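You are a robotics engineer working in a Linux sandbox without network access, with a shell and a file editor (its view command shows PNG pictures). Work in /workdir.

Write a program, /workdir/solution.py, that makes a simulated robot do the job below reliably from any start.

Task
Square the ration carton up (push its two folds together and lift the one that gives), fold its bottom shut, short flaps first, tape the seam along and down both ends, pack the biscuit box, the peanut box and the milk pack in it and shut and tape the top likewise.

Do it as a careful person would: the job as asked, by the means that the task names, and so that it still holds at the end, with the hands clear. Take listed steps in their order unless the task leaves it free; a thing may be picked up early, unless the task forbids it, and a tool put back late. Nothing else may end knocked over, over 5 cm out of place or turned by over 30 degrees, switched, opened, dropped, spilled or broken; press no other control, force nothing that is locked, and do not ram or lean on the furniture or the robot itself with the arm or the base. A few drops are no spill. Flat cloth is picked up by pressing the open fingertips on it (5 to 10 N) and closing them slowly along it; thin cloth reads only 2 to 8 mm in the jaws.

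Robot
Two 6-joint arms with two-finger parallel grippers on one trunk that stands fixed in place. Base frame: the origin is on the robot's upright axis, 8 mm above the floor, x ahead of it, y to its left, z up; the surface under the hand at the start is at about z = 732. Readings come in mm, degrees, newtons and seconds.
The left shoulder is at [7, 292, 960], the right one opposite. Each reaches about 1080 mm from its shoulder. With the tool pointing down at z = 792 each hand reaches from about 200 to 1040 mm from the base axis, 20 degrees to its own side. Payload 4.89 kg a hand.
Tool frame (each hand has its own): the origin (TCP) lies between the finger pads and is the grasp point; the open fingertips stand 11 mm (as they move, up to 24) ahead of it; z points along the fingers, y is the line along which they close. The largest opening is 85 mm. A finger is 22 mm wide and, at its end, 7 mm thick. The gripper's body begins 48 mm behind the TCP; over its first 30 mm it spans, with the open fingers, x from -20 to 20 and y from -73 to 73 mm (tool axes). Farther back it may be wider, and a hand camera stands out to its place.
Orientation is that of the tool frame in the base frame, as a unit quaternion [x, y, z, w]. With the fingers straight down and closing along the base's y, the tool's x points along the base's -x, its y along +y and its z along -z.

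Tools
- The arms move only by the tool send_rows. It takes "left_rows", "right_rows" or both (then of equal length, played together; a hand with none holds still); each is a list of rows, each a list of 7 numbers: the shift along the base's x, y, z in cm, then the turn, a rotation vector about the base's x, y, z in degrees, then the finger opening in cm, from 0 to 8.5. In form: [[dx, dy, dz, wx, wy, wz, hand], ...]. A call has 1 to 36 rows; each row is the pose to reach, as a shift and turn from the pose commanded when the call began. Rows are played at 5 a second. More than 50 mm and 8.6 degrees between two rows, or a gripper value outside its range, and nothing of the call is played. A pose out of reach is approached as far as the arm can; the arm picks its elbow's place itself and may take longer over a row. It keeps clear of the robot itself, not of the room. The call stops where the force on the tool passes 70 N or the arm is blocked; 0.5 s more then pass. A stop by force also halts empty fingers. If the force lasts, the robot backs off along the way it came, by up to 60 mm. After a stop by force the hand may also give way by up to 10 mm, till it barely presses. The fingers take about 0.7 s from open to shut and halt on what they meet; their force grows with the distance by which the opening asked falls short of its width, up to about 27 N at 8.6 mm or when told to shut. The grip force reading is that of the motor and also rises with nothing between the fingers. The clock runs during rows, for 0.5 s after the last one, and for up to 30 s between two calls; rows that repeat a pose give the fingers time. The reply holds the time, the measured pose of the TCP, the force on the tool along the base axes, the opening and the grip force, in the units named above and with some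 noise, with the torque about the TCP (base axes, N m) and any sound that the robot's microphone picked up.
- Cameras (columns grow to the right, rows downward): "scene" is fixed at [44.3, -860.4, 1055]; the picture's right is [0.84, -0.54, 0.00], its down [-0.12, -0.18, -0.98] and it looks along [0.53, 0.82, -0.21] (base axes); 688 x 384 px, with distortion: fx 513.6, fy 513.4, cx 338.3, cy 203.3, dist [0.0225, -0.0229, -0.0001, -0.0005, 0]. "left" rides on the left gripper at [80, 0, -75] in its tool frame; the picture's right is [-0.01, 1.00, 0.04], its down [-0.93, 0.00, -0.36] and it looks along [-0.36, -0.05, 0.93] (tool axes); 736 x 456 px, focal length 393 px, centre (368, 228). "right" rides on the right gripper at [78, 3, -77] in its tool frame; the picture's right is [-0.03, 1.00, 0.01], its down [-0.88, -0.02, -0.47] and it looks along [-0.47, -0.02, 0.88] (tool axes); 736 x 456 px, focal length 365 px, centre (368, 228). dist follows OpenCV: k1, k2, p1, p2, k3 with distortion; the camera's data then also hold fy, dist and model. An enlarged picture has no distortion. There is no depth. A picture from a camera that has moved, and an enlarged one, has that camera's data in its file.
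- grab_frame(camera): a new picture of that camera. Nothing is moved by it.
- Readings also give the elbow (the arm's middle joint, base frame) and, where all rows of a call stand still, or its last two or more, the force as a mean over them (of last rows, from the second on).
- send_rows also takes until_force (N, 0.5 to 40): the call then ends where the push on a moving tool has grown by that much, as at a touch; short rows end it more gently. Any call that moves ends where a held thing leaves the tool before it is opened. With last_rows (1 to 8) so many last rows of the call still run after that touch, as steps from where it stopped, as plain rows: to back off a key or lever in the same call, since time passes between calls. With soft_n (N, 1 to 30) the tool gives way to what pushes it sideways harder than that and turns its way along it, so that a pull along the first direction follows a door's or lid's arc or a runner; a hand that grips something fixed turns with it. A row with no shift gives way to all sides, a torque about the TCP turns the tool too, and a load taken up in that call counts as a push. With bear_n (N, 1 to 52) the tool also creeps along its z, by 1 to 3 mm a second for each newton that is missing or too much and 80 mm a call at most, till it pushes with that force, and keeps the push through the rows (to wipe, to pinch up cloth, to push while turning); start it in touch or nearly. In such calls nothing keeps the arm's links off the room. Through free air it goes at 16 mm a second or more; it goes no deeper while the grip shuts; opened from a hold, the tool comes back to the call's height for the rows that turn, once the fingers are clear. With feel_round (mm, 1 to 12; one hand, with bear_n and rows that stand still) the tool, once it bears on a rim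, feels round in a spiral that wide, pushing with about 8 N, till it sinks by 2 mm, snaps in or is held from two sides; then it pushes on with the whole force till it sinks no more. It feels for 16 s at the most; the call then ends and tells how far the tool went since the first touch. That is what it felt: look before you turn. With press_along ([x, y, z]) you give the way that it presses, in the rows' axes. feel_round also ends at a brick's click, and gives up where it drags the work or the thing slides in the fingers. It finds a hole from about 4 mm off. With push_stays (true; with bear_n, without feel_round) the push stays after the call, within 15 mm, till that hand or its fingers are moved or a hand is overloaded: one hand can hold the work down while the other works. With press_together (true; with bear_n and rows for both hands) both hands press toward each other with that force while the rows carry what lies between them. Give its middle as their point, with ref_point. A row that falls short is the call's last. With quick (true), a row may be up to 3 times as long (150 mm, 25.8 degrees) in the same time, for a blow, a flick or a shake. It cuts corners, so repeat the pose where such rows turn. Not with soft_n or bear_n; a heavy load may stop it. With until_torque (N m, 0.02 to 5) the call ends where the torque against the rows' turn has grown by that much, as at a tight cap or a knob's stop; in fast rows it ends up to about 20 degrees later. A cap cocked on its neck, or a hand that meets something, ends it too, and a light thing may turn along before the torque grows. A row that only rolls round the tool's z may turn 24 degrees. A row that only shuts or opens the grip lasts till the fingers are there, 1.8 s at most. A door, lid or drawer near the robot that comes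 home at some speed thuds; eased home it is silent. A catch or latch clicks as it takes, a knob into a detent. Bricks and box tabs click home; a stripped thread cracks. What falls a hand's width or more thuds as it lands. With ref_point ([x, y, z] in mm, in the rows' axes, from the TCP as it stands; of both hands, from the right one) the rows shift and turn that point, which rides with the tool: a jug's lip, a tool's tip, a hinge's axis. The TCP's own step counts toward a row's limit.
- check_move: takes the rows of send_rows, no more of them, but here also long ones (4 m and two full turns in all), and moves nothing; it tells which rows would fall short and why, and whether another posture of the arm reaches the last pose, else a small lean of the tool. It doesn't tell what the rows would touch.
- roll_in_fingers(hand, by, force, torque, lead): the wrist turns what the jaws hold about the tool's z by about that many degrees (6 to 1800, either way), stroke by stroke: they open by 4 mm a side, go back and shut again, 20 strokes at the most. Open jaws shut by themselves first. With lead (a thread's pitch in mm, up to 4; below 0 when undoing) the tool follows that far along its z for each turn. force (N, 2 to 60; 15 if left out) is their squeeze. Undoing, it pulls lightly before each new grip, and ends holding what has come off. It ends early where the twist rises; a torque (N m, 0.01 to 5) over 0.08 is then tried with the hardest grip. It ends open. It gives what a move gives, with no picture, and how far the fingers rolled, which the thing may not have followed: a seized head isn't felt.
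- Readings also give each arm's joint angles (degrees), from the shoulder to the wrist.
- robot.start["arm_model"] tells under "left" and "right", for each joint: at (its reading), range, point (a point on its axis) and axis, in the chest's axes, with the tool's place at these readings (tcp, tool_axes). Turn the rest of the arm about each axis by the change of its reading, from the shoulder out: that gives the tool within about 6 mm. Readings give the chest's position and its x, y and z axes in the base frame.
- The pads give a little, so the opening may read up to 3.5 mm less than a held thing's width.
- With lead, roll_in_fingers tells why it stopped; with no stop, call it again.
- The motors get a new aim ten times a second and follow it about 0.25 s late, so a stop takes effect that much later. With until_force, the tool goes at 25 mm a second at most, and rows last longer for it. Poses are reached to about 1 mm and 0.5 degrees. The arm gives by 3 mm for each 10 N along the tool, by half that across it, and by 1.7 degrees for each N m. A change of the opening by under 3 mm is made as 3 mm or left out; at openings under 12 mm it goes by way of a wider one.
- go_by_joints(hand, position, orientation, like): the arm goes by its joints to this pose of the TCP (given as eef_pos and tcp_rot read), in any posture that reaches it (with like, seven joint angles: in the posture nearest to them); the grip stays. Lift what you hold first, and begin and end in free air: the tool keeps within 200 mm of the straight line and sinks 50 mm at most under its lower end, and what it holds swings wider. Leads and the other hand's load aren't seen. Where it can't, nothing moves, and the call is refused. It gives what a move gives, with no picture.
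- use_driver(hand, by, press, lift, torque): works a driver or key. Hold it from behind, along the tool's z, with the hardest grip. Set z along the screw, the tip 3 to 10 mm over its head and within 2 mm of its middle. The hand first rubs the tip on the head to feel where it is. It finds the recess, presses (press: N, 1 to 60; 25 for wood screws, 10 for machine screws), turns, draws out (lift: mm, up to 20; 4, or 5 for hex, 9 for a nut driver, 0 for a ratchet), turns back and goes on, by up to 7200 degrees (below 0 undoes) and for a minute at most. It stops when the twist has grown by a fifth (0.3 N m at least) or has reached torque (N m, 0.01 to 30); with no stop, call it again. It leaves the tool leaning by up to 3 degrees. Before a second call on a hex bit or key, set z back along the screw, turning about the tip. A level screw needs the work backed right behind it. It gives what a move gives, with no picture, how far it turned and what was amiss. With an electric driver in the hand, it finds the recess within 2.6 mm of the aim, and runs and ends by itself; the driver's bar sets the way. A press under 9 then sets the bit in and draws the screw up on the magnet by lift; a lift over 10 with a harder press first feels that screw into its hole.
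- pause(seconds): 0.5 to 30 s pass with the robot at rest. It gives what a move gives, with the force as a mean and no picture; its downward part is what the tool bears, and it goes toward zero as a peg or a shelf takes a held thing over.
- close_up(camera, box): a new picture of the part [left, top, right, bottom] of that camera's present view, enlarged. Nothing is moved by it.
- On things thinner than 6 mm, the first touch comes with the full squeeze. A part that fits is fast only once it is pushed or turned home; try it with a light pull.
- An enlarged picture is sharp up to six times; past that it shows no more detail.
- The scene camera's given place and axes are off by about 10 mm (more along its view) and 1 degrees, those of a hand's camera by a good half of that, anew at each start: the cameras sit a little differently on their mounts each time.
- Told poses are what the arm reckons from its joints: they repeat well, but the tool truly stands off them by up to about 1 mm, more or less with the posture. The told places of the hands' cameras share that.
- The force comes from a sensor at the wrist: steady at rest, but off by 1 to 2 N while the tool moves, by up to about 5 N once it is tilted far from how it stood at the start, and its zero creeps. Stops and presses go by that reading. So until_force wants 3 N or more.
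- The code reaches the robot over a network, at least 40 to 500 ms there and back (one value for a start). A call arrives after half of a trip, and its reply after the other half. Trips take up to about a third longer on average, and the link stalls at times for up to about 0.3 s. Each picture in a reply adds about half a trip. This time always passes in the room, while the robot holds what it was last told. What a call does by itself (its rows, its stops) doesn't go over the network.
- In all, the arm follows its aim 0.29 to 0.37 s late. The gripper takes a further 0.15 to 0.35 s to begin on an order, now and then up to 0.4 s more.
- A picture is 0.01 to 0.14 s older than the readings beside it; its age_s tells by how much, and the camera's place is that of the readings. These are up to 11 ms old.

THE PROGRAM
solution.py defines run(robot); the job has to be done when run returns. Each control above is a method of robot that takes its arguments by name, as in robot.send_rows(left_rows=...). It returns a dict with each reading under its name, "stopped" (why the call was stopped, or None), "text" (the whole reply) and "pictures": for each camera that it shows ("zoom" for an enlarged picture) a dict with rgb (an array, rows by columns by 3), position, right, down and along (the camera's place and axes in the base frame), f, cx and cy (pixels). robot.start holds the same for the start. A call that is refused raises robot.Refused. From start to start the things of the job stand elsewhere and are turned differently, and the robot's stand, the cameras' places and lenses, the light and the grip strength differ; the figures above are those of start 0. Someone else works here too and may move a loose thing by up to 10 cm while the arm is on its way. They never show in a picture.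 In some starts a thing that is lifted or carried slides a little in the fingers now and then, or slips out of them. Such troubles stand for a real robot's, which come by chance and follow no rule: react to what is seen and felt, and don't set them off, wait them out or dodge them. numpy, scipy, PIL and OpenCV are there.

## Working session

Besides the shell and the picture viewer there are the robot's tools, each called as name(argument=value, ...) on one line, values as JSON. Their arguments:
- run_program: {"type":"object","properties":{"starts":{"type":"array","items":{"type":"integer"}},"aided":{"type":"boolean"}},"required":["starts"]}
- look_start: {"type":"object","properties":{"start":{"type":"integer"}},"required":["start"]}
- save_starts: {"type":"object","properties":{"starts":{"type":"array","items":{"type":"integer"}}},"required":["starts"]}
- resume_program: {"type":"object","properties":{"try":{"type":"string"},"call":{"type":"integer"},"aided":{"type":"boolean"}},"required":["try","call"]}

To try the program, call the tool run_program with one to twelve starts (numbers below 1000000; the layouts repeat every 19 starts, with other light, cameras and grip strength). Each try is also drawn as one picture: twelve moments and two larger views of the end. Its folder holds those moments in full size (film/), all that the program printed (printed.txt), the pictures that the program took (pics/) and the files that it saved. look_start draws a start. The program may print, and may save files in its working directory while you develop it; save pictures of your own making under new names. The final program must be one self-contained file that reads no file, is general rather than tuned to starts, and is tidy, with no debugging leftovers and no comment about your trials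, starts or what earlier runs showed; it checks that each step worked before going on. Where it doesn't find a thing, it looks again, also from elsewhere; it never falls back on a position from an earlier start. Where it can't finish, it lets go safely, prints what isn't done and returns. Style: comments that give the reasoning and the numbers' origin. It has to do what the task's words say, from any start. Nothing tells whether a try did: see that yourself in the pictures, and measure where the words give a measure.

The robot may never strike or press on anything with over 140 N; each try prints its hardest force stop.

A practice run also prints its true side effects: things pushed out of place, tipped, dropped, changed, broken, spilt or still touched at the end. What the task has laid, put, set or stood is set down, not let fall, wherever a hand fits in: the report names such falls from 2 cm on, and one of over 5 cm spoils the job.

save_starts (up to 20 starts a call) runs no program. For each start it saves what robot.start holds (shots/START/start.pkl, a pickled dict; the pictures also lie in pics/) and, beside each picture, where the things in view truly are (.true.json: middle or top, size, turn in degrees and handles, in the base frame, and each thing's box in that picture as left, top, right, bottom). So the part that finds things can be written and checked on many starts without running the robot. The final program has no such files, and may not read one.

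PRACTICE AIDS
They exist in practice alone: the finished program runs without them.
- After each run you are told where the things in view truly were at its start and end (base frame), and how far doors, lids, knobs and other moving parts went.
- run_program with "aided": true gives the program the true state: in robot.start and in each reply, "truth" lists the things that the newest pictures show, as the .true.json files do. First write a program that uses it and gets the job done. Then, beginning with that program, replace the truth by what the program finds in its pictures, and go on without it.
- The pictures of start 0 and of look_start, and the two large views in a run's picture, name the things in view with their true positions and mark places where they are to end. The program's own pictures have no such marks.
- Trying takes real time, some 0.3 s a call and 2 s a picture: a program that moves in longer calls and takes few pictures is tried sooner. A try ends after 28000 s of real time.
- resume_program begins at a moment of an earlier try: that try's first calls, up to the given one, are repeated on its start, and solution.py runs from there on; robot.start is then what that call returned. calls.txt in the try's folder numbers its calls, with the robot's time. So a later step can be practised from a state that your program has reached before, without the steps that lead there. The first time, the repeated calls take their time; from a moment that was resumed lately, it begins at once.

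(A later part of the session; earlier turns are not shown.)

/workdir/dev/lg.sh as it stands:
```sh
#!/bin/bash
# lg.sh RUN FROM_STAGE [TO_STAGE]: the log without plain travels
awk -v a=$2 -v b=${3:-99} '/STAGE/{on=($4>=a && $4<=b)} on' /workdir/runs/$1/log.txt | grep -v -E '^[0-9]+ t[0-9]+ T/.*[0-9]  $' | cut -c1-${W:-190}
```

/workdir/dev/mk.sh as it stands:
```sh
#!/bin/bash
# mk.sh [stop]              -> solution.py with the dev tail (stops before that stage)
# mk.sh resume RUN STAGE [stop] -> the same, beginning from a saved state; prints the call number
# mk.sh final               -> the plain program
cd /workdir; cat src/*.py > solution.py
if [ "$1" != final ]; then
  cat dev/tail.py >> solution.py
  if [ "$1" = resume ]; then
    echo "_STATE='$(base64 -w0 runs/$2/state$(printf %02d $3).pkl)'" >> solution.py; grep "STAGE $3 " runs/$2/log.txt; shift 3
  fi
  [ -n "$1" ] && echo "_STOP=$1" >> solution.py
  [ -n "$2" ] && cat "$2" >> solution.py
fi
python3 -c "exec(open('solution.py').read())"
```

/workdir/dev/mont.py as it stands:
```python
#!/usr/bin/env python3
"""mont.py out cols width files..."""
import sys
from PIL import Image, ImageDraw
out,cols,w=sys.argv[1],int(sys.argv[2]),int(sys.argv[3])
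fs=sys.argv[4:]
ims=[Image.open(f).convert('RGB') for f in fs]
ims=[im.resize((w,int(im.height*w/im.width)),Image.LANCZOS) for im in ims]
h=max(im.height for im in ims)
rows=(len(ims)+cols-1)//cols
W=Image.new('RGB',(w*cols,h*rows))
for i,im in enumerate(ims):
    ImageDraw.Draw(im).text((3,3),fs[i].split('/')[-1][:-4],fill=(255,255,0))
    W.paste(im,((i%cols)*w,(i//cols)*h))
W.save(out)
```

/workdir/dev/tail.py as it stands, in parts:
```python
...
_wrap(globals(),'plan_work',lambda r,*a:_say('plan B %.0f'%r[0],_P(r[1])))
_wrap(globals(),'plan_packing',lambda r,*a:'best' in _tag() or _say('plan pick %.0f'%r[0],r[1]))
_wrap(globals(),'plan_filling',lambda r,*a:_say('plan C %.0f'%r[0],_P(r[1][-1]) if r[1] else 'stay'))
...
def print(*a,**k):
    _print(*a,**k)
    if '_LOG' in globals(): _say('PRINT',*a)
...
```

resume_program(try="059_start29", call=392, aided=true)

```text
start 29: the program ran to its end; ended at 1094 s after 142 calls; force stops 0; side effects: none; picture: runs/060_start29/film.png
truly, at the start (base frame, mm): ration carton middle [795.0, -145.0, 751.0], turned -55.0 degrees; biscuit box middle [776.0, 143.0, 770.0], turned -137.0 degrees; ration carton inside top [754.0, -174.0, 823.0], turned -55.0 degrees; peanut box middle [642.0, 93.0, 767.0], turned 67.0 degrees; milk pack middle [814.0, 64.0, 798.0], turned -16.0 degrees; ration carton left bottom flap middle [703.0, -166.0, 758.0], turned to 0.0 degrees (shut 90.0, open 0.0); ration carton front bottom flap middle [720.0, -197.0, 751.0], turned to 0.0 degrees (shut 90.0, open 0.0); ration carton back bottom flap middle [800.0, -312.0, 760.0], turned to 0.0 degrees (shut 90.0, open 0.0); ration carton left wall middle [775.0, -116.0, 758.0], turned to 2.0 degrees (shut 90.0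, open 0.0); ration carton back wall middle [875.0, -260.0, 760.0], turned to 178.0 degrees (shut 90.0, open 0.0)
truly, at the end (base frame, mm): ration carton middle [807.0, -186.0, 807.0], turned -168.0 degrees; biscuit box middle [738.0, -128.0, 777.0], turned -78.0 degrees; ration carton inside top [793.0, -116.0, 757.0], turned -168.0 degrees; peanut box middle [841.0, -106.0, 774.0], turned 102.0 degrees; milk pack middle [785.0, -118.0, 812.0], turned 102.0 degrees; ration carton back top flap middle [767.0, -20.0, 885.0], turned to -51.0 degrees (shut 90.0, open 0.0); ration carton right top flap middle [685.0, -138.0, 894.0], turned to -0.0 degrees (shut 90.0, open 0.0); ration carton front top flap middle [813.0, -214.0, 885.0], turned to -51.8 degrees (shut 90.0, open 0.0); ration carton left top flap middle [894.0, -95.0, 894.0], turned to 0.0 degrees (shut 90.0, open 0.0); ration carton back wall middle [772.0, -47.0, 807.0], turned to 92.7 degrees (shut 90.0, open 0.0); ration carton right wall middle [685.0, -138.0, 807.0], turned to 87.3 degrees (shut 90.0, open 0.0); ration carton left wall middle [894.0, -95.0, 807.0], turned to 87.3 degrees (shut 90.0, open 0.0); ration carton right bottom flap middle [720.0, -129.0, 755.0], turned to 89.9 degrees (shut 90.0, open 0.0); ration carton back bottom flap middle [779.0, -82.0, 751.0], turned to 90.2 degrees (shut 90.0, open 0.0)
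truly, parts that move: ration carton left bottom flap turns from 90 (shut) to 0 (open) degrees: 0 at the start, 0 to 145.5 on the way, 89.9 at the end; ration carton front bottom flap turns from 90 (shut) to 0 (open) degrees: 0 at the start, -0.4 to 90.3 on the way, 90.2 at the end; ration carton back bottom flap turns from 90 (shut) to 0 (open) degrees: 0 at the start, -1 to 90.3 on the way, 90.2 at the end; ration carton left wall turns from 90 (shut) to 0 (open) degrees: 2 at the start, 2 to 135 on the way, 87.3 at the end; ration carton back wall turns from 90 (shut) to 0 (open) degrees: 178 at the start, 45 to 178 on the way, 92.7 at the end; ration carton left top flap turns from 90 (shut) to 0 (open) degrees: 0 at the start, 0 to 0 on the way, 0 at the end; ration carton front top flap turns from 90 (shut) to 0 (open) degrees: 0 at the start, -88.5 to 1.3 on the way, -51.8 at the end; ration carton back top flap turns from 90 (shut) to 0 (open) degrees: 0 at the start, -87.2 to 2.4 on the way, -51 at the end
Letting go, because the load slipped from the fingers.
Letting go, because the load slipped from the fingers.
real 264
```

```bash
cd /workdir && W=165 dev/lg.sh 060_start29 13 | grep -v -E " = W|# spot|still_there" | sed 's/array//g; s/  */ /g' | head -70
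```

```text
392 # STAGE 13 pack the milk pack
401 # fit locate/find_again/plan (833.8 36.6 749.7 44.5) [ 41.4 36.7 101.7] 0.46 from 
410 # fit locate/find_again/plan (840.3 47.2 749.7 -175.6) [40.9 36.3 98.5] 0.53 from 
410 # fit locate/find_again/plan (838.4 105.3 749.7 69.1) [97.3 42.5 32.6] 0.83 from 
410 # fit locate/find_again/plan (832.6 107.4 749.7 69.5) [97.3 30.2 32.6] 0.68 from 
410 # fit locate/find_again/plan (832.0 43.6 749.7 -156.8) [ 37.6 34.2 102.7] 0.48 from 
410 # fit locate/find_again/plan (838.2 105.3 749.7 68.7) [97.2 42.2 32.8] 0.91 from 
410 # fit locate/find_again/plan (837.3 101.0 749.7 68.4) [88.6 40.3 33.2] 0.75 from 
410 # plan pick 4 right
414 # still milk pack hover/take/pick_up 0.83
415 t847 take/pick_up/pack L(-0.7 0.2 0.2) R(-0.7 0.8 0.9) g0,0 w 58.8 58.8 
416 t849 grip/take/pick_up L(-0.5 0.4 0.4) R(-0.5 0.9 1.4) g0,9 w 58.8 40.0 
417 t851 pick_up/pack/persist L(-0.2 0.0 0.2) R(-1.0 0.5 0.5) g0,0 w 58.8 37.2 ['stopped in row 6 (right hand): the held thing left the tool']
417 # PRINT Letting go, because the load slipped from the fingers.
418 t853 let_go/persist L(-0.5 0.0 0.4) R(-0.3 0.1 0.7) g0,0 w 58.8 37.2 ['right hand out of reach, approached as far as the arm can: row 4 (row 4: joint 3 at its e
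424 # fit locate_carton/put_in_order/persist (790.5 -116.9 749.7 -168.4) [ 92.8 -0.4 0.2 -51.3 -50.5] 0.78 from (790.6 -116.7 749.7 -168.5)
446 # fit locate/search/find_again (839.7 38.9 749.7 102.8) [41.8 33.1 99.8] 0.49 from 
446 # fit locate/search/find_again (839.1 109.6 749.7 68.3) [87.9 42. 33.6] 0.91 from 
446 # fit locate/search/find_again (835.7 110.9 749.7 67.8) [88. 34.9 33.8] 0.75 from 
446 # plan pick -1 right
449 # still milk pack hover/take/pick_up 0.85
450 t920 take/pick_up/pack L(-0.2 0.4 0.3) R(-0.6 0.1 0.6) g0,0 w 58.4 58.4 
451 t922 grip/take/pick_up L(-0.2 0.4 0.4) R(-0.2 0.3 0.3) g0,10 w 58.4 40.0 
452 t925 pick_up/pack/persist L(-0.4 0.3 0.2) R(-0.2 0.1 -1.0) g0,10 w 58.4 40.0 
454 t927 T/pack L(-0.4 0.0 0.3) R(-0.1 0.3 0.2) g0,0 w 58.4 36.4 thud ['stopped in row 6 (right hand): the held thing left the tool']
454 # PRINT Letting go, because the load slipped from the fingers.
455 t929 let_go/persist L(0.0 0.3 0.0) R(-0.2 0.1 0.3) g0,0 w 58.4 36.4 
460 = MOVED milk pack (([838., 105., 766.]), -21.0, 90) -> (([793., 76., 766.]), -16.0, 90)
461 # fit locate_carton/put_in_order/persist (790.5 -116.9 749.7 -168.4) [ 92.7 -0.4 0.2 -51.3 -50.4] 0.78 from (790.5 -116.9 749.7 -168.4)
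483 # fit locate/search/find_again (797.1 30.1 749.7 101.2) [43.3 32.8 92.4] 0.61 from 
483 # fit locate/search/find_again (756.2 56.3 749.7 164.9) [99.4 41. 34.3] 0.60 from 
483 # fit locate/search/find_again (756.0 42.9 749.7 -165.4) [103.3 33.3 37.8] 0.49 from 
492 # fit locate/search/find_again (816.2 34.3 749.7 -2.6) [ 42. 34.8 100.6] 0.48 from 
492 # fit locate/search/find_again (791.7 71.7 749.7 73.7) [89.3 42.1 32. ] 0.90 from 
492 # fit locate/search/find_again (813.3 54.1 749.7 9.0) [102.3 32.7 35.7] 0.55 from 
492 # fit locate/search/find_again (813.6 35.9 749.7 79.1) [39.6 32.2 98.5] 0.43 from 
492 # fit locate/search/find_again (791.7 71.6 749.7 73.5) [89.3 42. 32.4] 0.85 from 
492 # fit locate/search/find_again (760.3 52.4 749.7 165.9) [90.2 35.8 33.6] 0.58 from 
492 # plan pick -14 left
492 # plan C -2 stay
501 # fit locate/find_again/plan (794.1 80.1 749.7 73.3) [88.4 42.3 32.6] 0.82 from 
501 # plan pick -7 left
501 # plan pick 15 right
501 # plan pick 15 right
501 # plan pick 14 right
501 # plan pick 5 right
501 # plan pick -8 left
501 # plan pick -18 left
501 # plan pick -20 left
501 # plan pick -21 left
501 # plan pick -20 left
501 # plan pick -18 left
501 # plan pick -6 left
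501 # plan pick 6 right
501 # plan pick 15 right
501 # plan pick 15 right
501 # plan pick 15 right
501 # plan pick 15 right
501 # plan pick -8 left
501 # plan pick -22 left
501 # plan pick -40 left
501 # plan pick -46 left
501 # plan pick -38 left
501 # plan pick -20 left
501 # plan pick -6 left
501 # plan pick 2 right
501 # plan pick 15 right
501 # plan pick -9 left
501 # plan pick -38 left
501 # plan pick -39 right
```

```bash
cd /workdir && sed -i "s/^_wrap(globals(),'plan_packing',lambda r,\*a:'best' in _tag() or/_wrap(globals(),'plan_packing',lambda r,*a:'best' in _tag() or 'choose' in _tag() or/" dev/tail.py; W=165 dev/lg.sh 060_start29 13 | grep -v -E " = W|# spot|still_there|plan pick" | sed 's/array//g; s/  */ /g' | awk '$1>501' | head -30; echo; for r in runs/04[5-9]_* runs/05[0-9]_*; do [ -f $r/log.txt ] && awk -v r=$(basename $r) '/STAGE/{s=$4} /grip\/take\/p/{if(s==13||s==3){match($0,/g[0-9]+,[0-9]+/); printf "%s:%s ", r, substr($0,RSTART,RLENGTH)}} /load slipped/{printf "[%s SLIP st%s] ", r, s}' $r/log.txt; done
```

```text
504 # still milk pack hover/nudge/pack 0.83
505 t1023 nudge/pack/persist L(-0.7 1.1 -2.2) R(-0.3 -0.3 0.0) g22,20 w 0.0 0.0 
506 t1025 touch/nudge/pack L(-0.7 1.2 -0.1) R(-0.4 -0.3 0.0) g17,20 w 0.0 0.0 ['stopped in row 8 (left hand): touch']
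507 t1029 nudge/pack/persist L(-1.2 0.8 -2.8) R(-0.1 -0.3 0.0) g22,20 w 0.0 0.0 
510 = MOVED milk pack (([793., 76., 766.]), -16.0, 90) -> (([787., 97., 766.]), -16.0, 90)
516 # fit locate/find_again/plan (785.6 92.0 749.7 73.8) [89.8 42.6 32.8] 0.84 from 
519 # still milk pack hover/take/pick_up 0.80
520 t1059 take/pick_up/pack L(-0.2 0.6 0.4) R(-0.5 0.1 0.3) g0,0 w 58.8 58.4 
521 t1062 grip/take/pick_up L(-0.2 0.6 0.7) R(-0.9 -0.1 1.0) g0,9 w 58.8 40.4 
522 t1064 pick_up/pack/persist L(-0.3 0.6 0.6) R(-0.2 -0.3 -1.6) g0,8 w 58.8 40.4 
526 t1076 pack/persist L(-0.1 -0.4 0.3) R(-0.5 -0.5 -0.7) g0,8 w 58.8 40.4 
527 t1082 pack/persist L(-0.1 -0.2 0.3) R(0.0 -0.6 -1.0) g0,8 w 58.8 40.4 
528 t1085 touch/pack/persist L(-0.4 -0.4 0.0) R(-0.5 -0.6 -1.1) g0,8 w 58.8 40.4 ['stopped in row 12 (right hand): touch']
529 t1087 grip/release/pack L(-0.2 -0.2 0.2) R(-0.5 -0.7 0.2) g0,0 w 58.8 59.2 
530 t1090 pack/persist L(0.0 -0.1 0.2) R(-0.2 -1.4 -0.3) g0,0 w 58.8 59.2 
533 = MOVED milk pack (([787., 97., 766.]), -16.0, 90) -> (([ 785., -118., 812.]), 102.0, 85)
534 # fit locate_carton/pack/persist (790.6 -117.1 749.7 -168.4) [ 92.7 -0.4 0.3 -51.2 -50.3] 0.78 from (790.5 -116.9 749.7 -168.4)
534 # STAGE 14 slide the full carton to where there is room
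534 # PRINT real 264

045_start19: 045_start20: 045_start22: 045_start23: 045_start25: 045_start27: 045_start28: 045_start31: [045_start32 SLIP st6] 045_start32: 045_start37: 048_start24:g8,0 048_start25:g4,0 048_start25:g0,0 048_start25:g11,0 048_start26:g7,0 048_start28:g6,0 048_start38:g3,0 048_start38:g0,0 048_start38:g5,0 048_start38:g0,0 048_start38:g10,0 [048_start41 SLIP st12] 048_start41:g6,0 050_start46:g0,5 050_start46:g0,0 050_start46:g0,10 050_start49:g5,0 050_start50:g5,0 050_start51:g0,8 050_start52:g8,0 050_start54:g0,0 050_start54:g0,0 050_start54:g0,1 050_start54:g0,0 050_start54:g0,0 050_start54:g0,0 050_start54:g0,4 050_start55:g3,0 050_start55:g0,0 050_start55:g5,0 050_start55:g0,0 050_start55:g7,0 050_start58:g0,5 050_start58:g0,0 050_start58:g0,7 050_start59:g7,0 050_start61:g8,0 057_start57:g8,0 057_start60:g13,0 057_start62:g12,0 [057_start62 SLIP st17] 057_start65:g0,14 057_start66:g14,0 057_start67:g0,14 057_start67:g0,18 057_start69:g10,0 057_start72:g16,0 [057_start74 SLIP st6] 057_start74:g11,0 057_start75:g0,14 058_start67:g0,18 059_start10:g0,13 059_start10:g0,14 059_start10:g0,14 059_start10:g14,0 059_start29:g0,12 059_start29:g0,0 059_start29:g0,0 059_start29:g0,0 059_start29:g0,0 059_start29:g0,0 059_start29:g0,0 059_start29:g0,0 059_start29:g0,0 059_start29:g0,0 059_start86:g0,9 059_start86:g0,11 
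```

```bash
cd /workdir; dev/mk.sh; cp -r src /tmp/src_061
```

```text
(no output)
```

run_program(starts=[105,124,77,78,80,82,83,87,89,90], aided=true)

```text
start 105: the program ran to its end; ended at 1068 s after 577 calls; force stops 0; side effects: none; picture: runs/061_start105/film.png
truly, at the start (base frame, mm): ration carton middle [795.0, -145.0, 751.0], turned -55.0 degrees; biscuit box middle [776.0, 142.0, 770.0], turned -137.0 degrees; ration carton inside top [754.0, -174.0, 823.0], turned -55.0 degrees; peanut box middle [643.0, 93.0, 767.0], turned 66.0 degrees; milk pack middle [814.0, 63.0, 798.0], turned -16.0 degrees; ration carton back bottom flap middle [800.0, -312.0, 760.0], turned to 0.0 degrees (shut 90.0, open 0.0); ration carton front bottom flap middle [720.0, -198.0, 751.0], turned to 0.0 degrees (shut 90.0, open 0.0); ration carton left bottom flap middle [703.0, -167.0, 758.0], turned to 0.0 degrees (shut 90.0, open 0.0); ration carton back wall middle [875.0, -260.0, 760.0], turned to 178.0 degrees (shut 90.0, open 0.0); ration carton left wall middle [775.0, -117.0, 758.0], turned to 2.0 degrees (shut 90.0, open 0.0); ration carton back top flap middle [950.0, -207.0, 760.0], turned to 0.0 degrees (shut 90.0, open 0.0); ration carton left top flap middle [846.0, -66.0, 758.0], turned to 0.0 degrees (shut 90.0, open 0.0); ration carton front top flap middle [870.0, -93.0, 751.0], turned to 0.0 degrees (shut 90.0, open 0.0)
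truly, at the end (base frame, mm): ration carton middle [720.0, -70.0, 807.0], turned 158.0 degrees
truly, parts that move: ration carton back bottom flap turns from 90 (shut) to 0 (open) degrees: 0 at the start, -1.5 to 90.3 on the way, 90 at the end; ration carton front bottom flap turns from 90 (shut) to 0 (open) degrees: 0 at the start, -1.2 to 90.3 on the way, 90 at the end; ration carton left bottom flap turns from 90 (shut) to 0 (open) degrees: 0 at the start, 0 to 149 on the way, 89.7 at the end; ration carton back wall turns from 90 (shut) to 0 (open) degrees: 178 at the start, 45 to 178 on the way, 92.1 at the end; ration carton left wall turns from 90 (shut) to 0 (open) degrees: 2 at the start, 2 to 135 on the way, 87.9 at the end; ration carton back top flap turns from 90 (shut) to 0 (open) degrees: 0 at the start, -87.6 to 90.3 on the way, 90.3 at the end; ration carton left top flap turns from 90 (shut) to 0 (open) degrees: 0 at the start, 0 to 145.6 on the way, 90 at the end; ration carton front top flap turns from 90 (shut) to 0 (open) degrees: 0 at the start, -86.8 to 90.4 on the way, 90.3 at the end
real 1246

start 124: the program ran to its end; ended at 1171 s after 551 calls; force stops 0; side effects: none; picture: runs/061_start124/film.png
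truly, at the start (base frame, mm): ration carton middle [795.0, -145.0, 751.0], turned -55.0 degrees; biscuit box middle [776.0, 142.0, 770.0], turned -137.0 degrees; ration carton inside top [754.0, -174.0, 823.0], turned -55.0 degrees; peanut box middle [643.0, 93.0, 767.0], turned 66.0 degrees; milk pack middle [814.0, 63.0, 798.0], turned -16.0 degrees; ration carton back bottom flap middle [800.0, -312.0, 760.0], turned to 0.0 degrees (shut 90.0, open 0.0); ration carton front bottom flap middle [720.0, -198.0, 751.0], turned to 0.0 degrees (shut 90.0, open 0.0); ration carton left bottom flap middle [703.0, -167.0, 758.0], turned to 0.0 degrees (shut 90.0, open 0.0); ration carton right bottom flap middle [824.0, -339.0, 754.0], turned to -0.0 degrees (shut 90.0, open 0.0); ration carton back wall middle [875.0, -260.0, 760.0], turned to 178.0 degrees (shut 90.0, open 0.0); ration carton left wall middle [775.0, -117.0, 758.0], turned to 2.0 degrees (shut 90.0, open 0.0); ration carton right wall middle [895.0, -289.0, 754.0], turned to 2.0 degrees (shut 90.0, open 0.0)
truly, at the end (base frame, mm): ration carton middle [719.0, -73.0, 807.0], turned 158.0 degrees
truly, parts that move: ration carton back bottom flap turns from 90 (shut) to 0 (open) degrees: 0 at the start, -1.5 to 90 on the way, 90 at the end; ration carton front bottom flap turns from 90 (shut) to 0 (open) degrees: 0 at the start, -1.5 to 90.3 on the way, 90 at the end; ration carton left bottom flap turns from 90 (shut) to 0 (open) degrees: 0 at the start, 0 to 147.5 on the way, 89.7 at the end; ration carton right bottom flap turns from 90 (shut) to 0 (open) degrees: -0 at the start, -0 to 145.7 on the way, 89.7 at the end; ration carton back wall turns from 90 (shut) to 0 (open) degrees: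 178 at the start, 45.5 to 178 on the way, 92.7 at the end; ration carton left wall turns from 90 (shut) to 0 (open) degrees: 2 at the start, 2 to 134.5 on the way, 87.3 at the end; ration carton right wall turns from 90 (shut) to 0 (open) degrees: 2 at the start, 2 to 134.5 on the way, 87.3 at the end; ration carton left top flap turns from 90 (shut) to 0 (open) degrees: 0 at the start, 0 to 146.3 on the way, 90 at the end
real 1379

start 77: the program ran to its end; ended at 775 s after 456 calls; force stops 0; side effects: none; picture: runs/061_start77/film.png
truly, at the start (base frame, mm): ration carton middle [738.0, -180.0, 745.0], turned -101.0 degrees; biscuit box middle [773.0, 168.0, 763.0], turned 63.0 degrees; ration carton inside top [690.0, -171.0, 816.0], turned -101.0 degrees; peanut box middle [739.0, 0.0, 760.0], turned 74.0 degrees; milk pack middle [610.0, 94.0, 790.0], turned -119.0 degrees; ration carton back bottom flap middle [623.0, -301.0, 753.0], turned to 0.0 degrees (shut 90.0, open 0.0); ration carton right bottom flap middle [620.0, -336.0, 747.0], turned to -0.0 degrees (shut 90.0, open 0.0); ration carton back wall middle [713.0, -318.0, 753.0], turned to 178.0 degrees (shut 90.0, open 0.0); ration carton front bottom flap middle [649.0, -163.0, 745.0], turned to 0.0 degrees (shut 90.0, open 0.0); ration carton left bottom flap middle [659.0, -130.0, 751.0], turned to 0.0 degrees (shut 90.0, open 0.0); ration carton right wall middle [706.0, -353.0, 747.0], turned to 2.0 degrees (shut 90.0, open 0.0); ration carton left wall middle [745.0, -146.0, 751.0], turned to 2.0 degrees (shut 90.0, open 0.0); ration carton back top flap middle [802.0, -335.0, 753.0], turned to 0.0 degrees (shut 90.0, open 0.0); ration carton right top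 flap middle [792.0, -369.0, 747.0], turned to -0.0 degrees (shut 90.0, open 0.0); ration carton front top flap middle [828.0, -197.0, 745.0], turned to 0.0 degrees (shut 90.0, open 0.0); ration carton left top flap middle [831.0, -162.0, 751.0], turned to 0.0 degrees (shut 90.0, open 0.0)
truly, at the end (base frame, mm): ration carton middle [717.0, -288.0, 800.0], turned 157.0 degrees
truly, parts that move: ration carton back bottom flap turns from 90 (shut) to 0 (open) degrees: 0 at the start, -1.5 to 90.3 on the way, 90 at the end; ration carton right bottom flap turns from 90 (shut) to 0 (open) degrees: -0 at the start, -0 to 146.7 on the way, 89.7 at the end; ration carton back wall turns from 90 (shut) to 0 (open) degrees: 178 at the start, 45.1 to 178 on the way, 92.7 at the end; ration carton front bottom flap turns from 90 (shut) to 0 (open) degrees: 0 at the start, -1.5 to 90.3 on the way, 90 at the end; ration carton left bottom flap turns from 90 (shut) to 0 (open) degrees: 0 at the start, 0 to 145.7 on the way, 89.7 at the end; ration carton right wall turns from 90 (shut) to 0 (open) degrees: 2 at the start, 2 to 134.9 on the way, 87.3 at the end; ration carton left wall turns from 90 (shut) to 0 (open) degrees: 2 at the start, 2 to 134.9 on the way, 87.3 at the end; ration carton back top flap turns from 90 (shut) to 0 (open) degrees: 0 at the start, -87 to 90.2 on the way, 90.2 at the end
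real 943

start 78: the program ran to its end; ended at 822 s after 448 calls; force stops 0; side effects: none; picture: runs/061_start78/film.png
truly, at the start (base frame, mm): ration carton middle [646.0, -164.0, 744.0], turned -23.0 degrees; biscuit box middle [537.0, 94.0, 761.0], turned 79.0 degrees; ration carton inside top [627.0, -210.0, 816.0], turned -23.0 degrees; peanut box middle [704.0, 208.0, 758.0], turned -176.0 degrees; milk pack middle [670.0, 80.0, 788.0], turned -14.0 degrees; ration carton left bottom flap middle [580.0, -231.0, 750.0], turned to 0.0 degrees (shut 90.0, open 0.0); ration carton front bottom flap middle [611.0, -248.0, 744.0], turned to 0.0 degrees (shut 90.0, open 0.0); ration carton left wall middle [614.0, -150.0, 750.0], turned to 2.0 degrees (shut 90.0, open 0.0); ration carton back bottom flap middle [741.0, -302.0, 753.0], turned to 0.0 degrees (shut 90.0, open 0.0); red tape gun middle [649.0, -475.0, 771.0], turned -25.0 degrees; ration carton left top flap middle [647.0, -70.0, 750.0], turned to 0.0 degrees (shut 90.0, open 0.0); ration carton right bottom flap middle [774.0, -312.0, 746.0], turned to -0.0 degrees (shut 90.0, open 0.0); ration carton back wall middle [776.0, -217.0, 753.0], turned to 178.0 degrees (shut 90.0, open 0.0); ration carton front top flap middle [681.0, -79.0, 744.0], turned to 0.0 degrees (shut 90.0, open 0.0)
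truly, at the end (base frame, mm): ration carton middle [673.0, -214.0, 800.0], turned -150.0 degrees
truly, parts that move: ration carton left bottom flap turns from 90 (shut) to 0 (open) degrees: 0 at the start, 0 to 148.1 on the way, 89.7 at the end; ration carton front bottom flap turns from 90 (shut) to 0 (open) degrees: 0 at the start, 0 to 90.4 on the way, 90 at the end; ration carton left wall turns from 90 (shut) to 0 (open) degrees: 2 at the start, 2 to 135 on the way, 88.1 at the end; ration carton back bottom flap turns from 90 (shut) to 0 (open) degrees: 0 at the start, -0.1 to 90.3 on the way, 90 at the end; ration carton left top flap turns from 90 (shut) to 0 (open) degrees: 0 at the start, 0 to 142.1 on the way, 90 at the end; ration carton right bottom flap turns from 90 (shut) to 0 (open) degrees: -0 at the start, -0.1 to 142.4 on the way, 89.7 at the end; ration carton back wall turns from 90 (shut) to 0 (open) degrees: 178 at the start, 45 to 178 on the way, 91.9 at the end; ration carton front top flap turns from 90 (shut) to 0 (open) degrees: 0 at the start, -88.1 to 90.3 on the way, 90.3 at the end
real 1026

start 80: the program ran to its end; ended at 1438 s after 840 calls; force stops 0; side effects: none; picture: runs/061_start80/film.png
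truly, at the start (base frame, mm): ration carton middle [665.0, -163.0, 743.0], turned -117.0 degrees; biscuit box middle [578.0, 8.0, 762.0], turned 9.0 degrees; ration carton inside top [621.0, -141.0, 815.0], turned -117.0 degrees; peanut box middle [635.0, 165.0, 759.0], turned 126.0 degrees; milk pack middle [809.0, 79.0, 789.0], turned 66.0 degrees; ration carton back top flap middle [684.0, -329.0, 752.0], turned to 0.0 degrees (shut 90.0, open 0.0); ration carton back wall middle [603.0, -288.0, 752.0], turned to 178.0 degrees (shut 90.0, open 0.0); ration carton back bottom flap middle [521.0, -247.0, 752.0], turned to 0.0 degrees (shut 90.0, open 0.0); ration carton front top flap middle [747.0, -204.0, 743.0], turned to 0.0 degrees (shut 90.0, open 0.0); red tape gun middle [657.0, -584.0, 770.0], turned 63.0 degrees; ration carton left top flap middle [759.0, -171.0, 749.0], turned to 0.0 degrees (shut 90.0, open 0.0); ration carton left wall middle [681.0, -132.0, 749.0], turned to 2.0 degrees (shut 90.0, open 0.0); ration carton front bottom flap middle [584.0, -122.0, 743.0], turned to 0.0 degrees (shut 90.0, open 0.0); ration carton left bottom flap middle [603.0, -93.0, 749.0], turned to 0.0 degrees (shut 90.0, open 0.0); leaflet middle [990.0, -264.0, 874.0], turned -92.0 degrees
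truly, at the end (base frame, mm): ration carton middle [590.0, -136.0, 799.0], turned 28.0 degrees; peanut box middle [672.0, -174.0, 766.0], turned 117.0 degrees; milk pack middle [622.0, -196.0, 793.0], turned 118.0 degrees; red tape gun middle [624.0, -566.0, 791.0], turned 55.0 degrees
truly, parts that move: ration carton back top flap turns from 90 (shut) to 0 (open) degrees: 0 at the start, -88.4 to 85.4 on the way, 48.7 at the end; ration carton back wall turns from 90 (shut) to 0 (open) degrees: 178 at the start, 45.4 to 178 on the way, 92.4 at the end; ration carton back bottom flap turns from 90 (shut) to 0 (open) degrees: 0 at the start, 0 to 90.3 on the way, 90.1 at the end; ration carton front top flap turns from 90 (shut) to 0 (open) degrees: 0 at the start, -88.3 to 82.6 on the way, 45.8 at the end; ration carton left top flap turns from 90 (shut) to 0 (open) degrees: 0 at the start, -0.5 to 146.6 on the way, 88.5 at the end; ration carton left wall turns from 90 (shut) to 0 (open) degrees: 2 at the start, 2 to 134.6 on the way, 87.6 at the end; ration carton front bottom flap turns from 90 (shut) to 0 (open) degrees: 0 at the start, -0.3 to 90.3 on the way, 90.1 at the end; ration carton left bottom flap turns from 90 (shut) to 0 (open) degrees: 0 at the start, 0 to 144.2 on the way, 89.8 at the end
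Letting go, because the load slipped from the fingers.
Letting go, because the gun was not found.
Letting go, because the gun was not found.
Letting go, because the gun was not found.
Not done: tape the top; put the tape gun back; take the hands away
real 1661

start 82: the program ran to its end; ended at 871 s after 492 calls; force stops 0; side effects: none; picture: runs/061_start82/film.png
truly, at the start (base frame, mm): ration carton middle [741.0, -181.0, 737.0], turned -106.0 degrees; biscuit box middle [849.0, 151.0, 756.0], turned -143.0 degrees; ration carton inside top [694.0, -167.0, 809.0], turned -106.0 degrees; peanut box middle [710.0, 22.0, 752.0], turned -140.0 degrees; milk pack middle [733.0, 185.0, 779.0], turned 35.0 degrees; ration carton back bottom flap middle [614.0, -289.0, 746.0], turned to 0.0 degrees (shut 90.0, open 0.0); ration carton right bottom flap middle [608.0, -324.0, 739.0], turned to -0.0 degrees (shut 90.0, open 0.0); ration carton back wall middle [702.0, -315.0, 746.0], turned to 178.0 degrees (shut 90.0, open 0.0); ration carton back top flap middle [789.0, -341.0, 746.0], turned to 0.0 degrees (shut 90.0, open 0.0); ration carton front bottom flap middle [654.0, -155.0, 737.0], turned to 0.0 degrees (shut 90.0, open 0.0); ration carton left bottom flap middle [667.0, -122.0, 743.0], turned to 0.0 degrees (shut 90.0, open 0.0); ration carton left wall middle [751.0, -147.0, 743.0], turned to 2.0 degrees (shut 90.0, open 0.0); ration carton front top flap middle [829.0, -206.0, 737.0], turned to 0.0 degrees (shut 90.0, open 0.0); ration carton left top flap middle [835.0, -172.0, 743.0], turned to 0.0 degrees (shut 90.0, open 0.0); red tape gun middle [805.0, -588.0, 764.0], turned 48.0 degrees
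truly, at the end (base frame, mm): ration carton middle [731.0, -219.0, 793.0], turned 167.0 degrees
truly, parts that move: ration carton back bottom flap turns from 90 (shut) to 0 (open) degrees: 0 at the start, 0 to 90.3 on the way, 90 at the end; ration carton right bottom flap turns from 90 (shut) to 0 (open) degrees: -0 at the start, -0 to 147.4 on the way, 89.7 at the end; ration carton back wall turns from 90 (shut) to 0 (open) degrees: 178 at the start, 45 to 178 on the way, 92.7 at the end; ration carton back top flap turns from 90 (shut) to 0 (open) degrees: 0 at the start, -123.5 to 90.3 on the way, 90.3 at the end; ration carton front bottom flap turns from 90 (shut) to 0 (open) degrees: 0 at the start, -0.1 to 90.3 on the way, 90 at the end; ration carton left bottom flap turns from 90 (shut) to 0 (open) degrees: 0 at the start, 0 to 145.7 on the way, 89.7 at the end; ration carton left wall turns from 90 (shut) to 0 (open) degrees: 2 at the start, 2 to 135 on the way, 87.3 at the end; ration carton front top flap turns from 90 (shut) to 0 (open) degrees: 0 at the start, -87.9 to 90.3 on the way, 90.3 at the end
Letting go, because the load slipped from the fingers.
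real 1047

start 83: the program ran to its end; ended at 1303 s after 861 calls; force stops 0; side effects: wj gun on the floor; picture: runs/061_start83/film.png
truly, at the start (base frame, mm): ration carton middle [699.0, -213.0, 737.0], turned -121.0 degrees; biscuit box middle [608.0, 204.0, 755.0], turned -91.0 degrees; ration carton inside top [657.0, -187.0, 809.0], turned -121.0 degrees; peanut box middle [828.0, -49.0, 752.0], turned -117.0 degrees; milk pack middle [709.0, -28.0, 786.0], turned 4.0 degrees; ration carton back wall middle [627.0, -333.0, 746.0], turned to 178.0 degrees (shut 90.0, open 0.0); ration carton back bottom flap middle [549.0, -286.0, 746.0], turned to 0.0 degrees (shut 90.0, open 0.0); ration carton right bottom flap middle [534.0, -318.0, 739.0], turned to -0.0 degrees (shut 90.0, open 0.0); ration carton back top flap middle [706.0, -380.0, 746.0], turned to 0.0 degrees (shut 90.0, open 0.0); ration carton front bottom flap middle [621.0, -166.0, 737.0], turned to 0.0 degrees (shut 90.0, open 0.0); ration carton left wall middle [717.0, -183.0, 743.0], turned to 2.0 degrees (shut 90.0, open 0.0); ration carton left bottom flap middle [642.0, -138.0, 743.0], turned to 0.0 degrees (shut 90.0, open 0.0); ration carton front top flap middle [778.0, -260.0, 737.0], turned to 0.0 degrees (shut 90.0, open 0.0); ration carton left top flap middle [792.0, -228.0, 743.0], turned to 0.0 degrees (shut 90.0, open 0.0)
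truly, at the end (base frame, mm): ration carton middle [615.0, -109.0, 792.0], turned 28.0 degrees
truly, parts that move: ration carton back wall turns from 90 (shut) to 0 (open) degrees: 178 at the start, 45 to 178 on the way, 92.2 at the end; ration carton back bottom flap turns from 90 (shut) to 0 (open) degrees: 0 at the start, 0 to 90.3 on the way, 90.1 at the end; ration carton right bottom flap turns from 90 (shut) to 0 (open) degrees: -0 at the start, -0 to 147.4 on the way, 89.8 at the end; ration carton back top flap turns from 90 (shut) to 0 (open) degrees: 0 at the start, -88.6 to 84 on the way, 47.2 at the end; ration carton front bottom flap turns from 90 (shut) to 0 (open) degrees: 0 at the start, -0.3 to 90.3 on the way, 90.1 at the end; ration carton left wall turns from 90 (shut) to 0 (open) degrees: 2 at the start, 2 to 135 on the way, 87.8 at the end; ration carton left bottom flap turns from 90 (shut) to 0 (open) degrees: 0 at the start, 0 to 144.4 on the way, 89.8 at the end; ration carton front top flap turns from 90 (shut) to 0 (open) degrees: 0 at the start, -87.8 to 83.4 on the way, 46.8 at the end
Letting go, because the peanut box was not gripped.
Letting go, because the load slipped from the fingers.
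Letting go, because the gun was not found.
Letting go, because the gun was not found.
Letting go, because the gun was not found.
Not done: tape the top; put the tape gun back; take the hands away
real 1521

start 87: the program ran to its end; ended at 769 s after 443 calls; force stops 0; side effects: none; picture: runs/061_start87/film.png
truly, at the start (base frame, mm): biscuit box middle [401.0, 203.0, 755.0], turned -81.0 degrees; ration carton inside top [407.0, -157.0, 809.0], turned -78.0 degrees; peanut box middle [333.0, 54.0, 752.0], turned -35.0 degrees; milk pack middle [440.0, 66.0, 784.0], turned -97.0 degrees; red tape gun middle [529.0, -539.0, 764.0], turned 34.0 degrees; ration carton right top flap middle [577.0, -300.0, 739.0], turned to -0.0 degrees (shut 90.0, open 0.0); leaflet middle [797.0, -205.0, 868.0], turned -80.0 degrees; ration carton back top flap middle [574.0, -265.0, 746.0], turned to 0.0 degrees (shut 90.0, open 0.0); ration carton right wall middle [492.0, -318.0, 739.0], turned to 2.0 degrees (shut 90.0, open 0.0); ration carton back wall middle [485.0, -284.0, 746.0], turned to 178.0 degrees (shut 90.0, open 0.0); ration carton right bottom flap middle [406.0, -336.0, 739.0], turned to -0.0 degrees (shut 90.0, open 0.0); ration carton back bottom flap middle [395.0, -303.0, 746.0], turned to 0.0 degrees (shut 90.0, open 0.0); ration carton front top flap middle [545.0, -128.0, 737.0], turned to 0.0 degrees (shut 90.0, open 0.0); ration carton left top flap middle [534.0, -95.0, 743.0], turned to 0.0 degrees (shut 90.0, open 0.0)
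truly, at the end (base frame, mm): ration carton middle [472.0, -204.0, 792.0], turned 157.0 degrees; red tape gun middle [530.0, -538.0, 764.0], turned 34.0 degrees
truly, parts that move: ration carton right top flap turns from 90 (shut) to 0 (open) degrees: -0 at the start, -0.2 to 144.4 on the way, 90 at the end; ration carton back top flap turns from 90 (shut) to 0 (open) degrees: 0 at the start, -87.5 to 90.3 on the way, 90.3 at the end; ration carton right wall turns from 90 (shut) to 0 (open) degrees: 2 at the start, 2 to 135 on the way, 87.3 at the end; ration carton back wall turns from 90 (shut) to 0 (open) degrees: 178 at the start, 45 to 178 on the way, 92.7 at the end; ration carton right bottom flap turns from 90 (shut) to 0 (open) degrees: -0 at the start, -0 to 145.5 on the way, 89.7 at the end; ration carton back bottom flap turns from 90 (shut) to 0 (open) degrees: 0 at the start, -1.2 to 90.3 on the way, 90 at the end; ration carton front top flap turns from 90 (shut) to 0 (open) degrees: 0 at the start, -88.5 to 90.3 on the way, 90.3 at the end; ration carton left top flap turns from 90 (shut) to 0 (open) degrees: 0 at the start, 0 to 147.3 on the way, 90 at the end
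real 922

start 89: the program ran to its end; ended at 988 s after 516 calls; force stops 0; side effects: none; picture: runs/061_start89/film.png
truly, at the start (base frame, mm): ration carton middle [467.0, -33.0, 740.0], turned -78.0 degrees; biscuit box middle [319.0, 208.0, 757.0], turned -51.0 degrees; ration carton inside top [418.0, -43.0, 812.0], turned -78.0 degrees; peanut box middle [518.0, 230.0, 754.0], turned 138.0 degrees; milk pack middle [405.0, 137.0, 789.0], turned -30.0 degrees; ration carton back top flap middle [585.0, -150.0, 749.0], turned to 0.0 degrees (shut 90.0, open 0.0); ration carton back wall middle [496.0, -170.0, 749.0], turned to 178.0 degrees (shut 90.0, open 0.0); ration carton right top flap middle [589.0, -186.0, 743.0], turned to -0.0 degrees (shut 90.0, open 0.0); ration carton right wall middle [503.0, -204.0, 743.0], turned to 2.0 degrees (shut 90.0, open 0.0); ration carton front top flap middle [556.0, -14.0, 740.0], turned to 0.0 degrees (shut 90.0, open 0.0); ration carton back bottom flap middle [407.0, -189.0, 749.0], turned to 0.0 degrees (shut 90.0, open 0.0); ration carton left top flap middle [545.0, 20.0, 747.0], turned to 0.0 degrees (shut 90.0, open 0.0); ration carton left wall middle [459.0, 2.0, 747.0], turned to 2.0 degrees (shut 90.0, open 0.0); ration carton right bottom flap middle [418.0, -222.0, 743.0], turned to -0.0 degrees (shut 90.0, open 0.0); ration carton front bottom flap middle [377.0, -52.0, 740.0], turned to 0.0 degrees (shut 90.0, open 0.0); ration carton left bottom flap middle [374.0, -17.0, 747.0], turned to 0.0 degrees (shut 90.0, open 0.0)
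truly, at the end (base frame, mm): ration carton middle [548.0, -24.0, 796.0], turned -13.0 degrees
truly, parts that move: ration carton back top flap turns from 90 (shut) to 0 (open) degrees: 0 at the start, -88.7 to 90.3 on the way, 90.3 at the end; ration carton back wall turns from 90 (shut) to 0 (open) degrees: 178 at the start, 45.3 to 178 on the way, 92.7 at the end; ration carton right top flap turns from 90 (shut) to 0 (open) degrees: -0 at the start, -0 to 146.4 on the way, 90 at the end; ration carton right wall turns from 90 (shut) to 0 (open) degrees: 2 at the start, 2 to 134.7 on the way, 87.3 at the end; ration carton front top flap turns from 90 (shut) to 0 (open) degrees: 0 at the start, -88.4 to 90.3 on the way, 90.3 at the end; ration carton back bottom flap turns from 90 (shut) to 0 (open) degrees: 0 at the start, -0.1 to 90.4 on the way, 90 at the end; ration carton left top flap turns from 90 (shut) to 0 (open) degrees: 0 at the start, -0.1 to 145.4 on the way, 90 at the end; ration carton left wall turns from 90 (shut) to 0 (open) degrees: 2 at the start, 2 to 134.7 on the way, 87.3 at the end
Letting go, because the load slipped from the fingers.
real 1117

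start 90: the program ran to its end; ended at 864 s after 479 calls; force stops 0; side effects: none; picture: runs/061_start90/film.png
truly, at the start (base frame, mm): ration carton middle [406.0, -149.0, 743.0], turned -90.0 degrees; biscuit box middle [404.0, 81.0, 762.0], turned 180.0 degrees; ration carton inside top [357.0, -149.0, 814.0], turned -90.0 degrees; peanut box middle [384.0, 188.0, 759.0], turned -155.0 degrees; milk pack middle [528.0, 101.0, 788.0], turned 40.0 degrees; ration carton back top flap middle [499.0, -288.0, 751.0], turned to 0.0 degrees (shut 90.0, open 0.0); ration carton back wall middle [407.0, -289.0, 751.0], turned to 178.0 degrees (shut 90.0, open 0.0); red tape gun middle [497.0, -602.0, 770.0], turned -54.0 degrees; leaflet middle [774.0, -97.0, 873.0], turned -102.0 degrees; ration carton front top flap middle [497.0, -148.0, 743.0], turned to 0.0 degrees (shut 90.0, open 0.0); ration carton left top flap middle [493.0, -113.0, 749.0], turned to 0.0 degrees (shut 90.0, open 0.0); ration carton back bottom flap middle [316.0, -289.0, 751.0], turned to 0.0 degrees (shut 90.0, open 0.0)
truly, at the end (base frame, mm): ration carton middle [455.0, -192.0, 798.0], turned 157.0 degrees; red tape gun middle [495.0, -603.0, 770.0], turned -55.0 degrees
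truly, parts that move: ration carton back top flap turns from 90 (shut) to 0 (open) degrees: 0 at the start, -87.5 to 90.3 on the way, 90.3 at the end; ration carton back wall turns from 90 (shut) to 0 (open) degrees: 178 at the start, 45 to 178 on the way, 92.4 at the end; ration carton front top flap turns from 90 (shut) to 0 (open) degrees: 0 at the start, -88.3 to 90.3 on the way, 90.3 at the end; ration carton left top flap turns from 90 (shut) to 0 (open) degrees: 0 at the start, 0 to 146.3 on the way, 90 at the end; ration carton back bottom flap turns from 90 (shut) to 0 (open) degrees: 0 at the start, -0.3 to 90.3 on the way, 90 at the end; ration carton left bottom flap turns from 90 (shut) to 0 (open) degrees: 0 at the start, 0 to 144.5 on the way, 89.7 at the end; ration carton front bottom flap turns from 90 (shut) to 0 (open) degrees: 0 at the start, -0.1 to 90.3 on the way, 90 at the end; ration carton left wall turns from 90 (shut) to 0 (open) degrees: 2 at the start, 2 to 135 on the way, 87.6 at the end
real 1001
```

```bash
cd /workdir; for r in runs/03[6-9]_* runs/04[0-9]_* runs/05[0-9]_* runs/061_*; do [ -f $r/log.txt ] && awk -v r=$(basename $r) '/STAGE/{s=$4} /grip\/take|grip\/lay_strip|grip\/tape/{t0=$2; n0=$1} /left the tool/{last=$0} /load slipped/{split(last,a," "); match(last,/row [0-9]+/); print r, "st"s, "grip@"n0, t0, "slip@"a[1], a[2], a[3], substr(last,RSTART,RLENGTH), (last~/thud/?"thud":"")}' $r/log.txt; done; for r in 061_start80 061_start83; do grep -B8 "PRINT Letting go, because the load" runs/$r/log.txt | cut -c1-170; done
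```

```text
036_start9 st6 grip@157 t320 slip@186 t400 T/put_back row 14 thud
038_start14 st6 grip@211 t364 slip@214 t370 T/lay_strip row 7 
038_start16 st6 grip@219 t351 slip@222 t360 T/lay_strip row 23 thud
038_start2 st6 grip@176 t358 slip@212 t451 T/put_back row 14 
038_start7 st11 grip@275 t533 slip@276 t536 pack/persist row 6 thud
042_start16 st grip@262 t417 slip@267 t430 put_back/fetch_gun/put_in_order row 12 
045_start32 st6 grip@176 t339 slip@177 t341 lay_strip/tape/persist row 8 
048_start41 st12 grip@391 t692 slip@392 t694 pack/persist row 6 
057_start62 st17 grip@411 t685 slip@448 t763 put_back/lay_strip/tape row 5 
057_start74 st6 grip@248 t459 slip@282 t544 T/put_back row 8 thud
061_start80 st17 grip@408 t762 slip@409 t766 lay_strip/tape/persist row 12 
061_start82 st13 grip@343 t580 slip@346 t585 T/pack row 11 thud
061_start83 st17 grip@419 t702 slip@422 t706 T/lay_strip row 7 thud
061_start89 st12 grip@332 t616 slip@335 t620 T/pack row 9 thud
403 # fit locate/find_again/lay_strip (693.6 -521.8 740.9 62.4) [] 0.88 from 
405 t755 T/hover L(-0.1 -0.2 -0.8) R(1.5 0.6 0.2) g0,0 w 50.0 49.6  
406 = W87 B 89 - 90 90 T 88 88 45 48 C[590, -136, 799] y28.0 t90 M[ 626.  -198.5  799. ]
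406 # fit still_there/hover/take (692.7 -524.9 740.9 62.3) [] 0.66 from (693.6 -521.8 740.9 62.4)
406 # still gun hover/take/lay_strip 0.66
407 t760 take/lay_strip/tape L(-0.4 -0.4 -0.7) R(0.8 0.3 0.5) g0,0 w 50.0 49.6  
408 t762 grip/take/lay_strip L(-0.1 -0.4 -0.7) R(1.5 0.8 1.8) g0,44 w 50.0 21.9  
409 t766 lay_strip/tape/persist L(0.0 0.0 -0.8) R(-0.3 -0.7 -0.3) g0,35 w 50.0 0.0  ['stopped in row 12 (right hand): the held thing left the tool']
409 # PRINT Letting go, because the load slipped from the fingers.
417 = W- B - - - - T - - - - C[615, -109, 792] y28.0 t90
417 # fit still_there/hover/take (871.9 -548.2 735.1 75.4) [] 0.78 from (870.9 -549.5 735.1 75.1)
417 # still gun hover/take/lay_strip 0.78
418 t700 take/lay_strip/tape L(0.8 1.4 1.3) R(-1.0 1.1 -0.5) g0,0 w 50.4 49.5  
419 t702 grip/take/lay_strip L(1.0 1.5 1.0) R(-1.7 1.5 0.0) g0,39 w 50.4 21.9  
420 t704 lay_strip/tape/persist L(0.8 1.2 1.0) R(-0.1 -1.5 -5.7) g0,40 w 50.4 21.9  
420 # way tape start (80, 0, 28, 81) 35
422 t706 T/lay_strip L(0.8 1.5 0.7) R(-0.1 -0.3 -0.3) g0,28 w 50.4 0.0 thud ['stopped in row 7 (right hand): the held thing left the tool']
422 # PRINT Letting go, because the load slipped from the fingers.
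```

```bash
cd /workdir && ls runs/061_start80/film runs/061_start83/film | tr '\n' ' '; python3 dev/mont.py dev/m.png 2 688 $(ls runs/061_start80/film/* | sed -n '7p;12p') $(ls runs/061_start83/film/* | sed -n '1p;12p')
```

```text
runs/061_start80/film: 00_0s.png 01_36s.png 02_94s.png 03_146s.png 04_218s.png 05_315s.png 06_498s.png 07_688s.png 08_861s.png 09_1007s.png 10_1237s.png 11_1438s.png  runs/061_start83/film: 00_0s.png 01_38s.png 02_88s.png 03_131s.png 04_205s.png 05_296s.png 06_463s.png 07_645s.png 08_805s.png 09_943s.png 10_1162s.png 11_1303s.png 
```

View /workdir/dev/m.png

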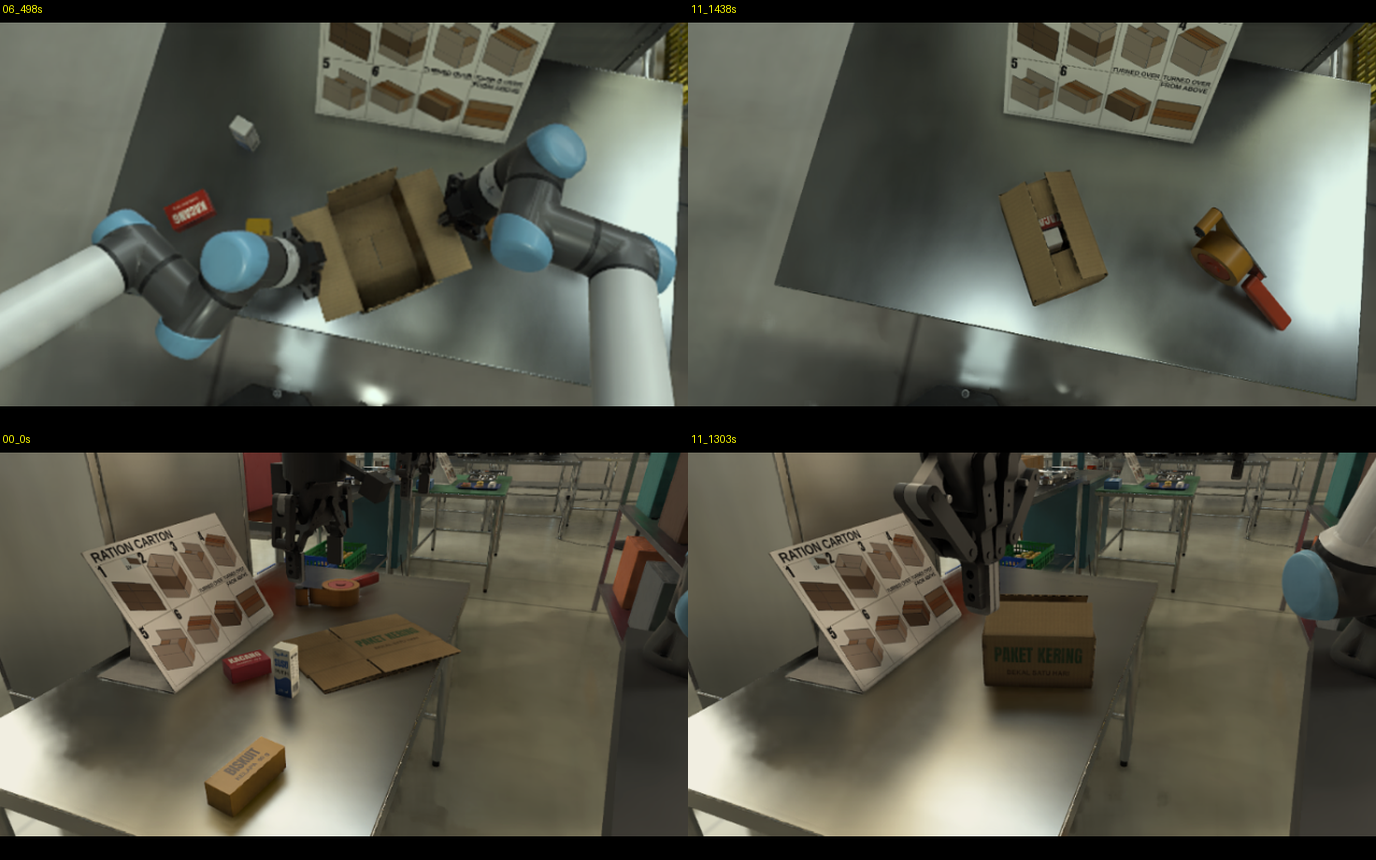

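```bash
cd /workdir && cat > solution.py <<'E'
def run(robot):
    print({k:v for k,v in robot.start.items() if k in('right_eef_pos','right_tcp_rot','clock')})
    r=robot.grab_frame(camera='scene'); print([(t['name'],t['centre'],t.get('yaw'),t.get('tilt')) for t in r.get('truth',[]) if 'gun' in t['name'] or 'leaf' in t['name']])
    r=robot.grab_frame(camera='right'); print([(t['name'],t['centre'],t.get('yaw'),t.get('tilt')) for t in r.get('truth',[]) if 'gun' in t['name']])
    raise SystemExit
E
```

```text
(no output)
```

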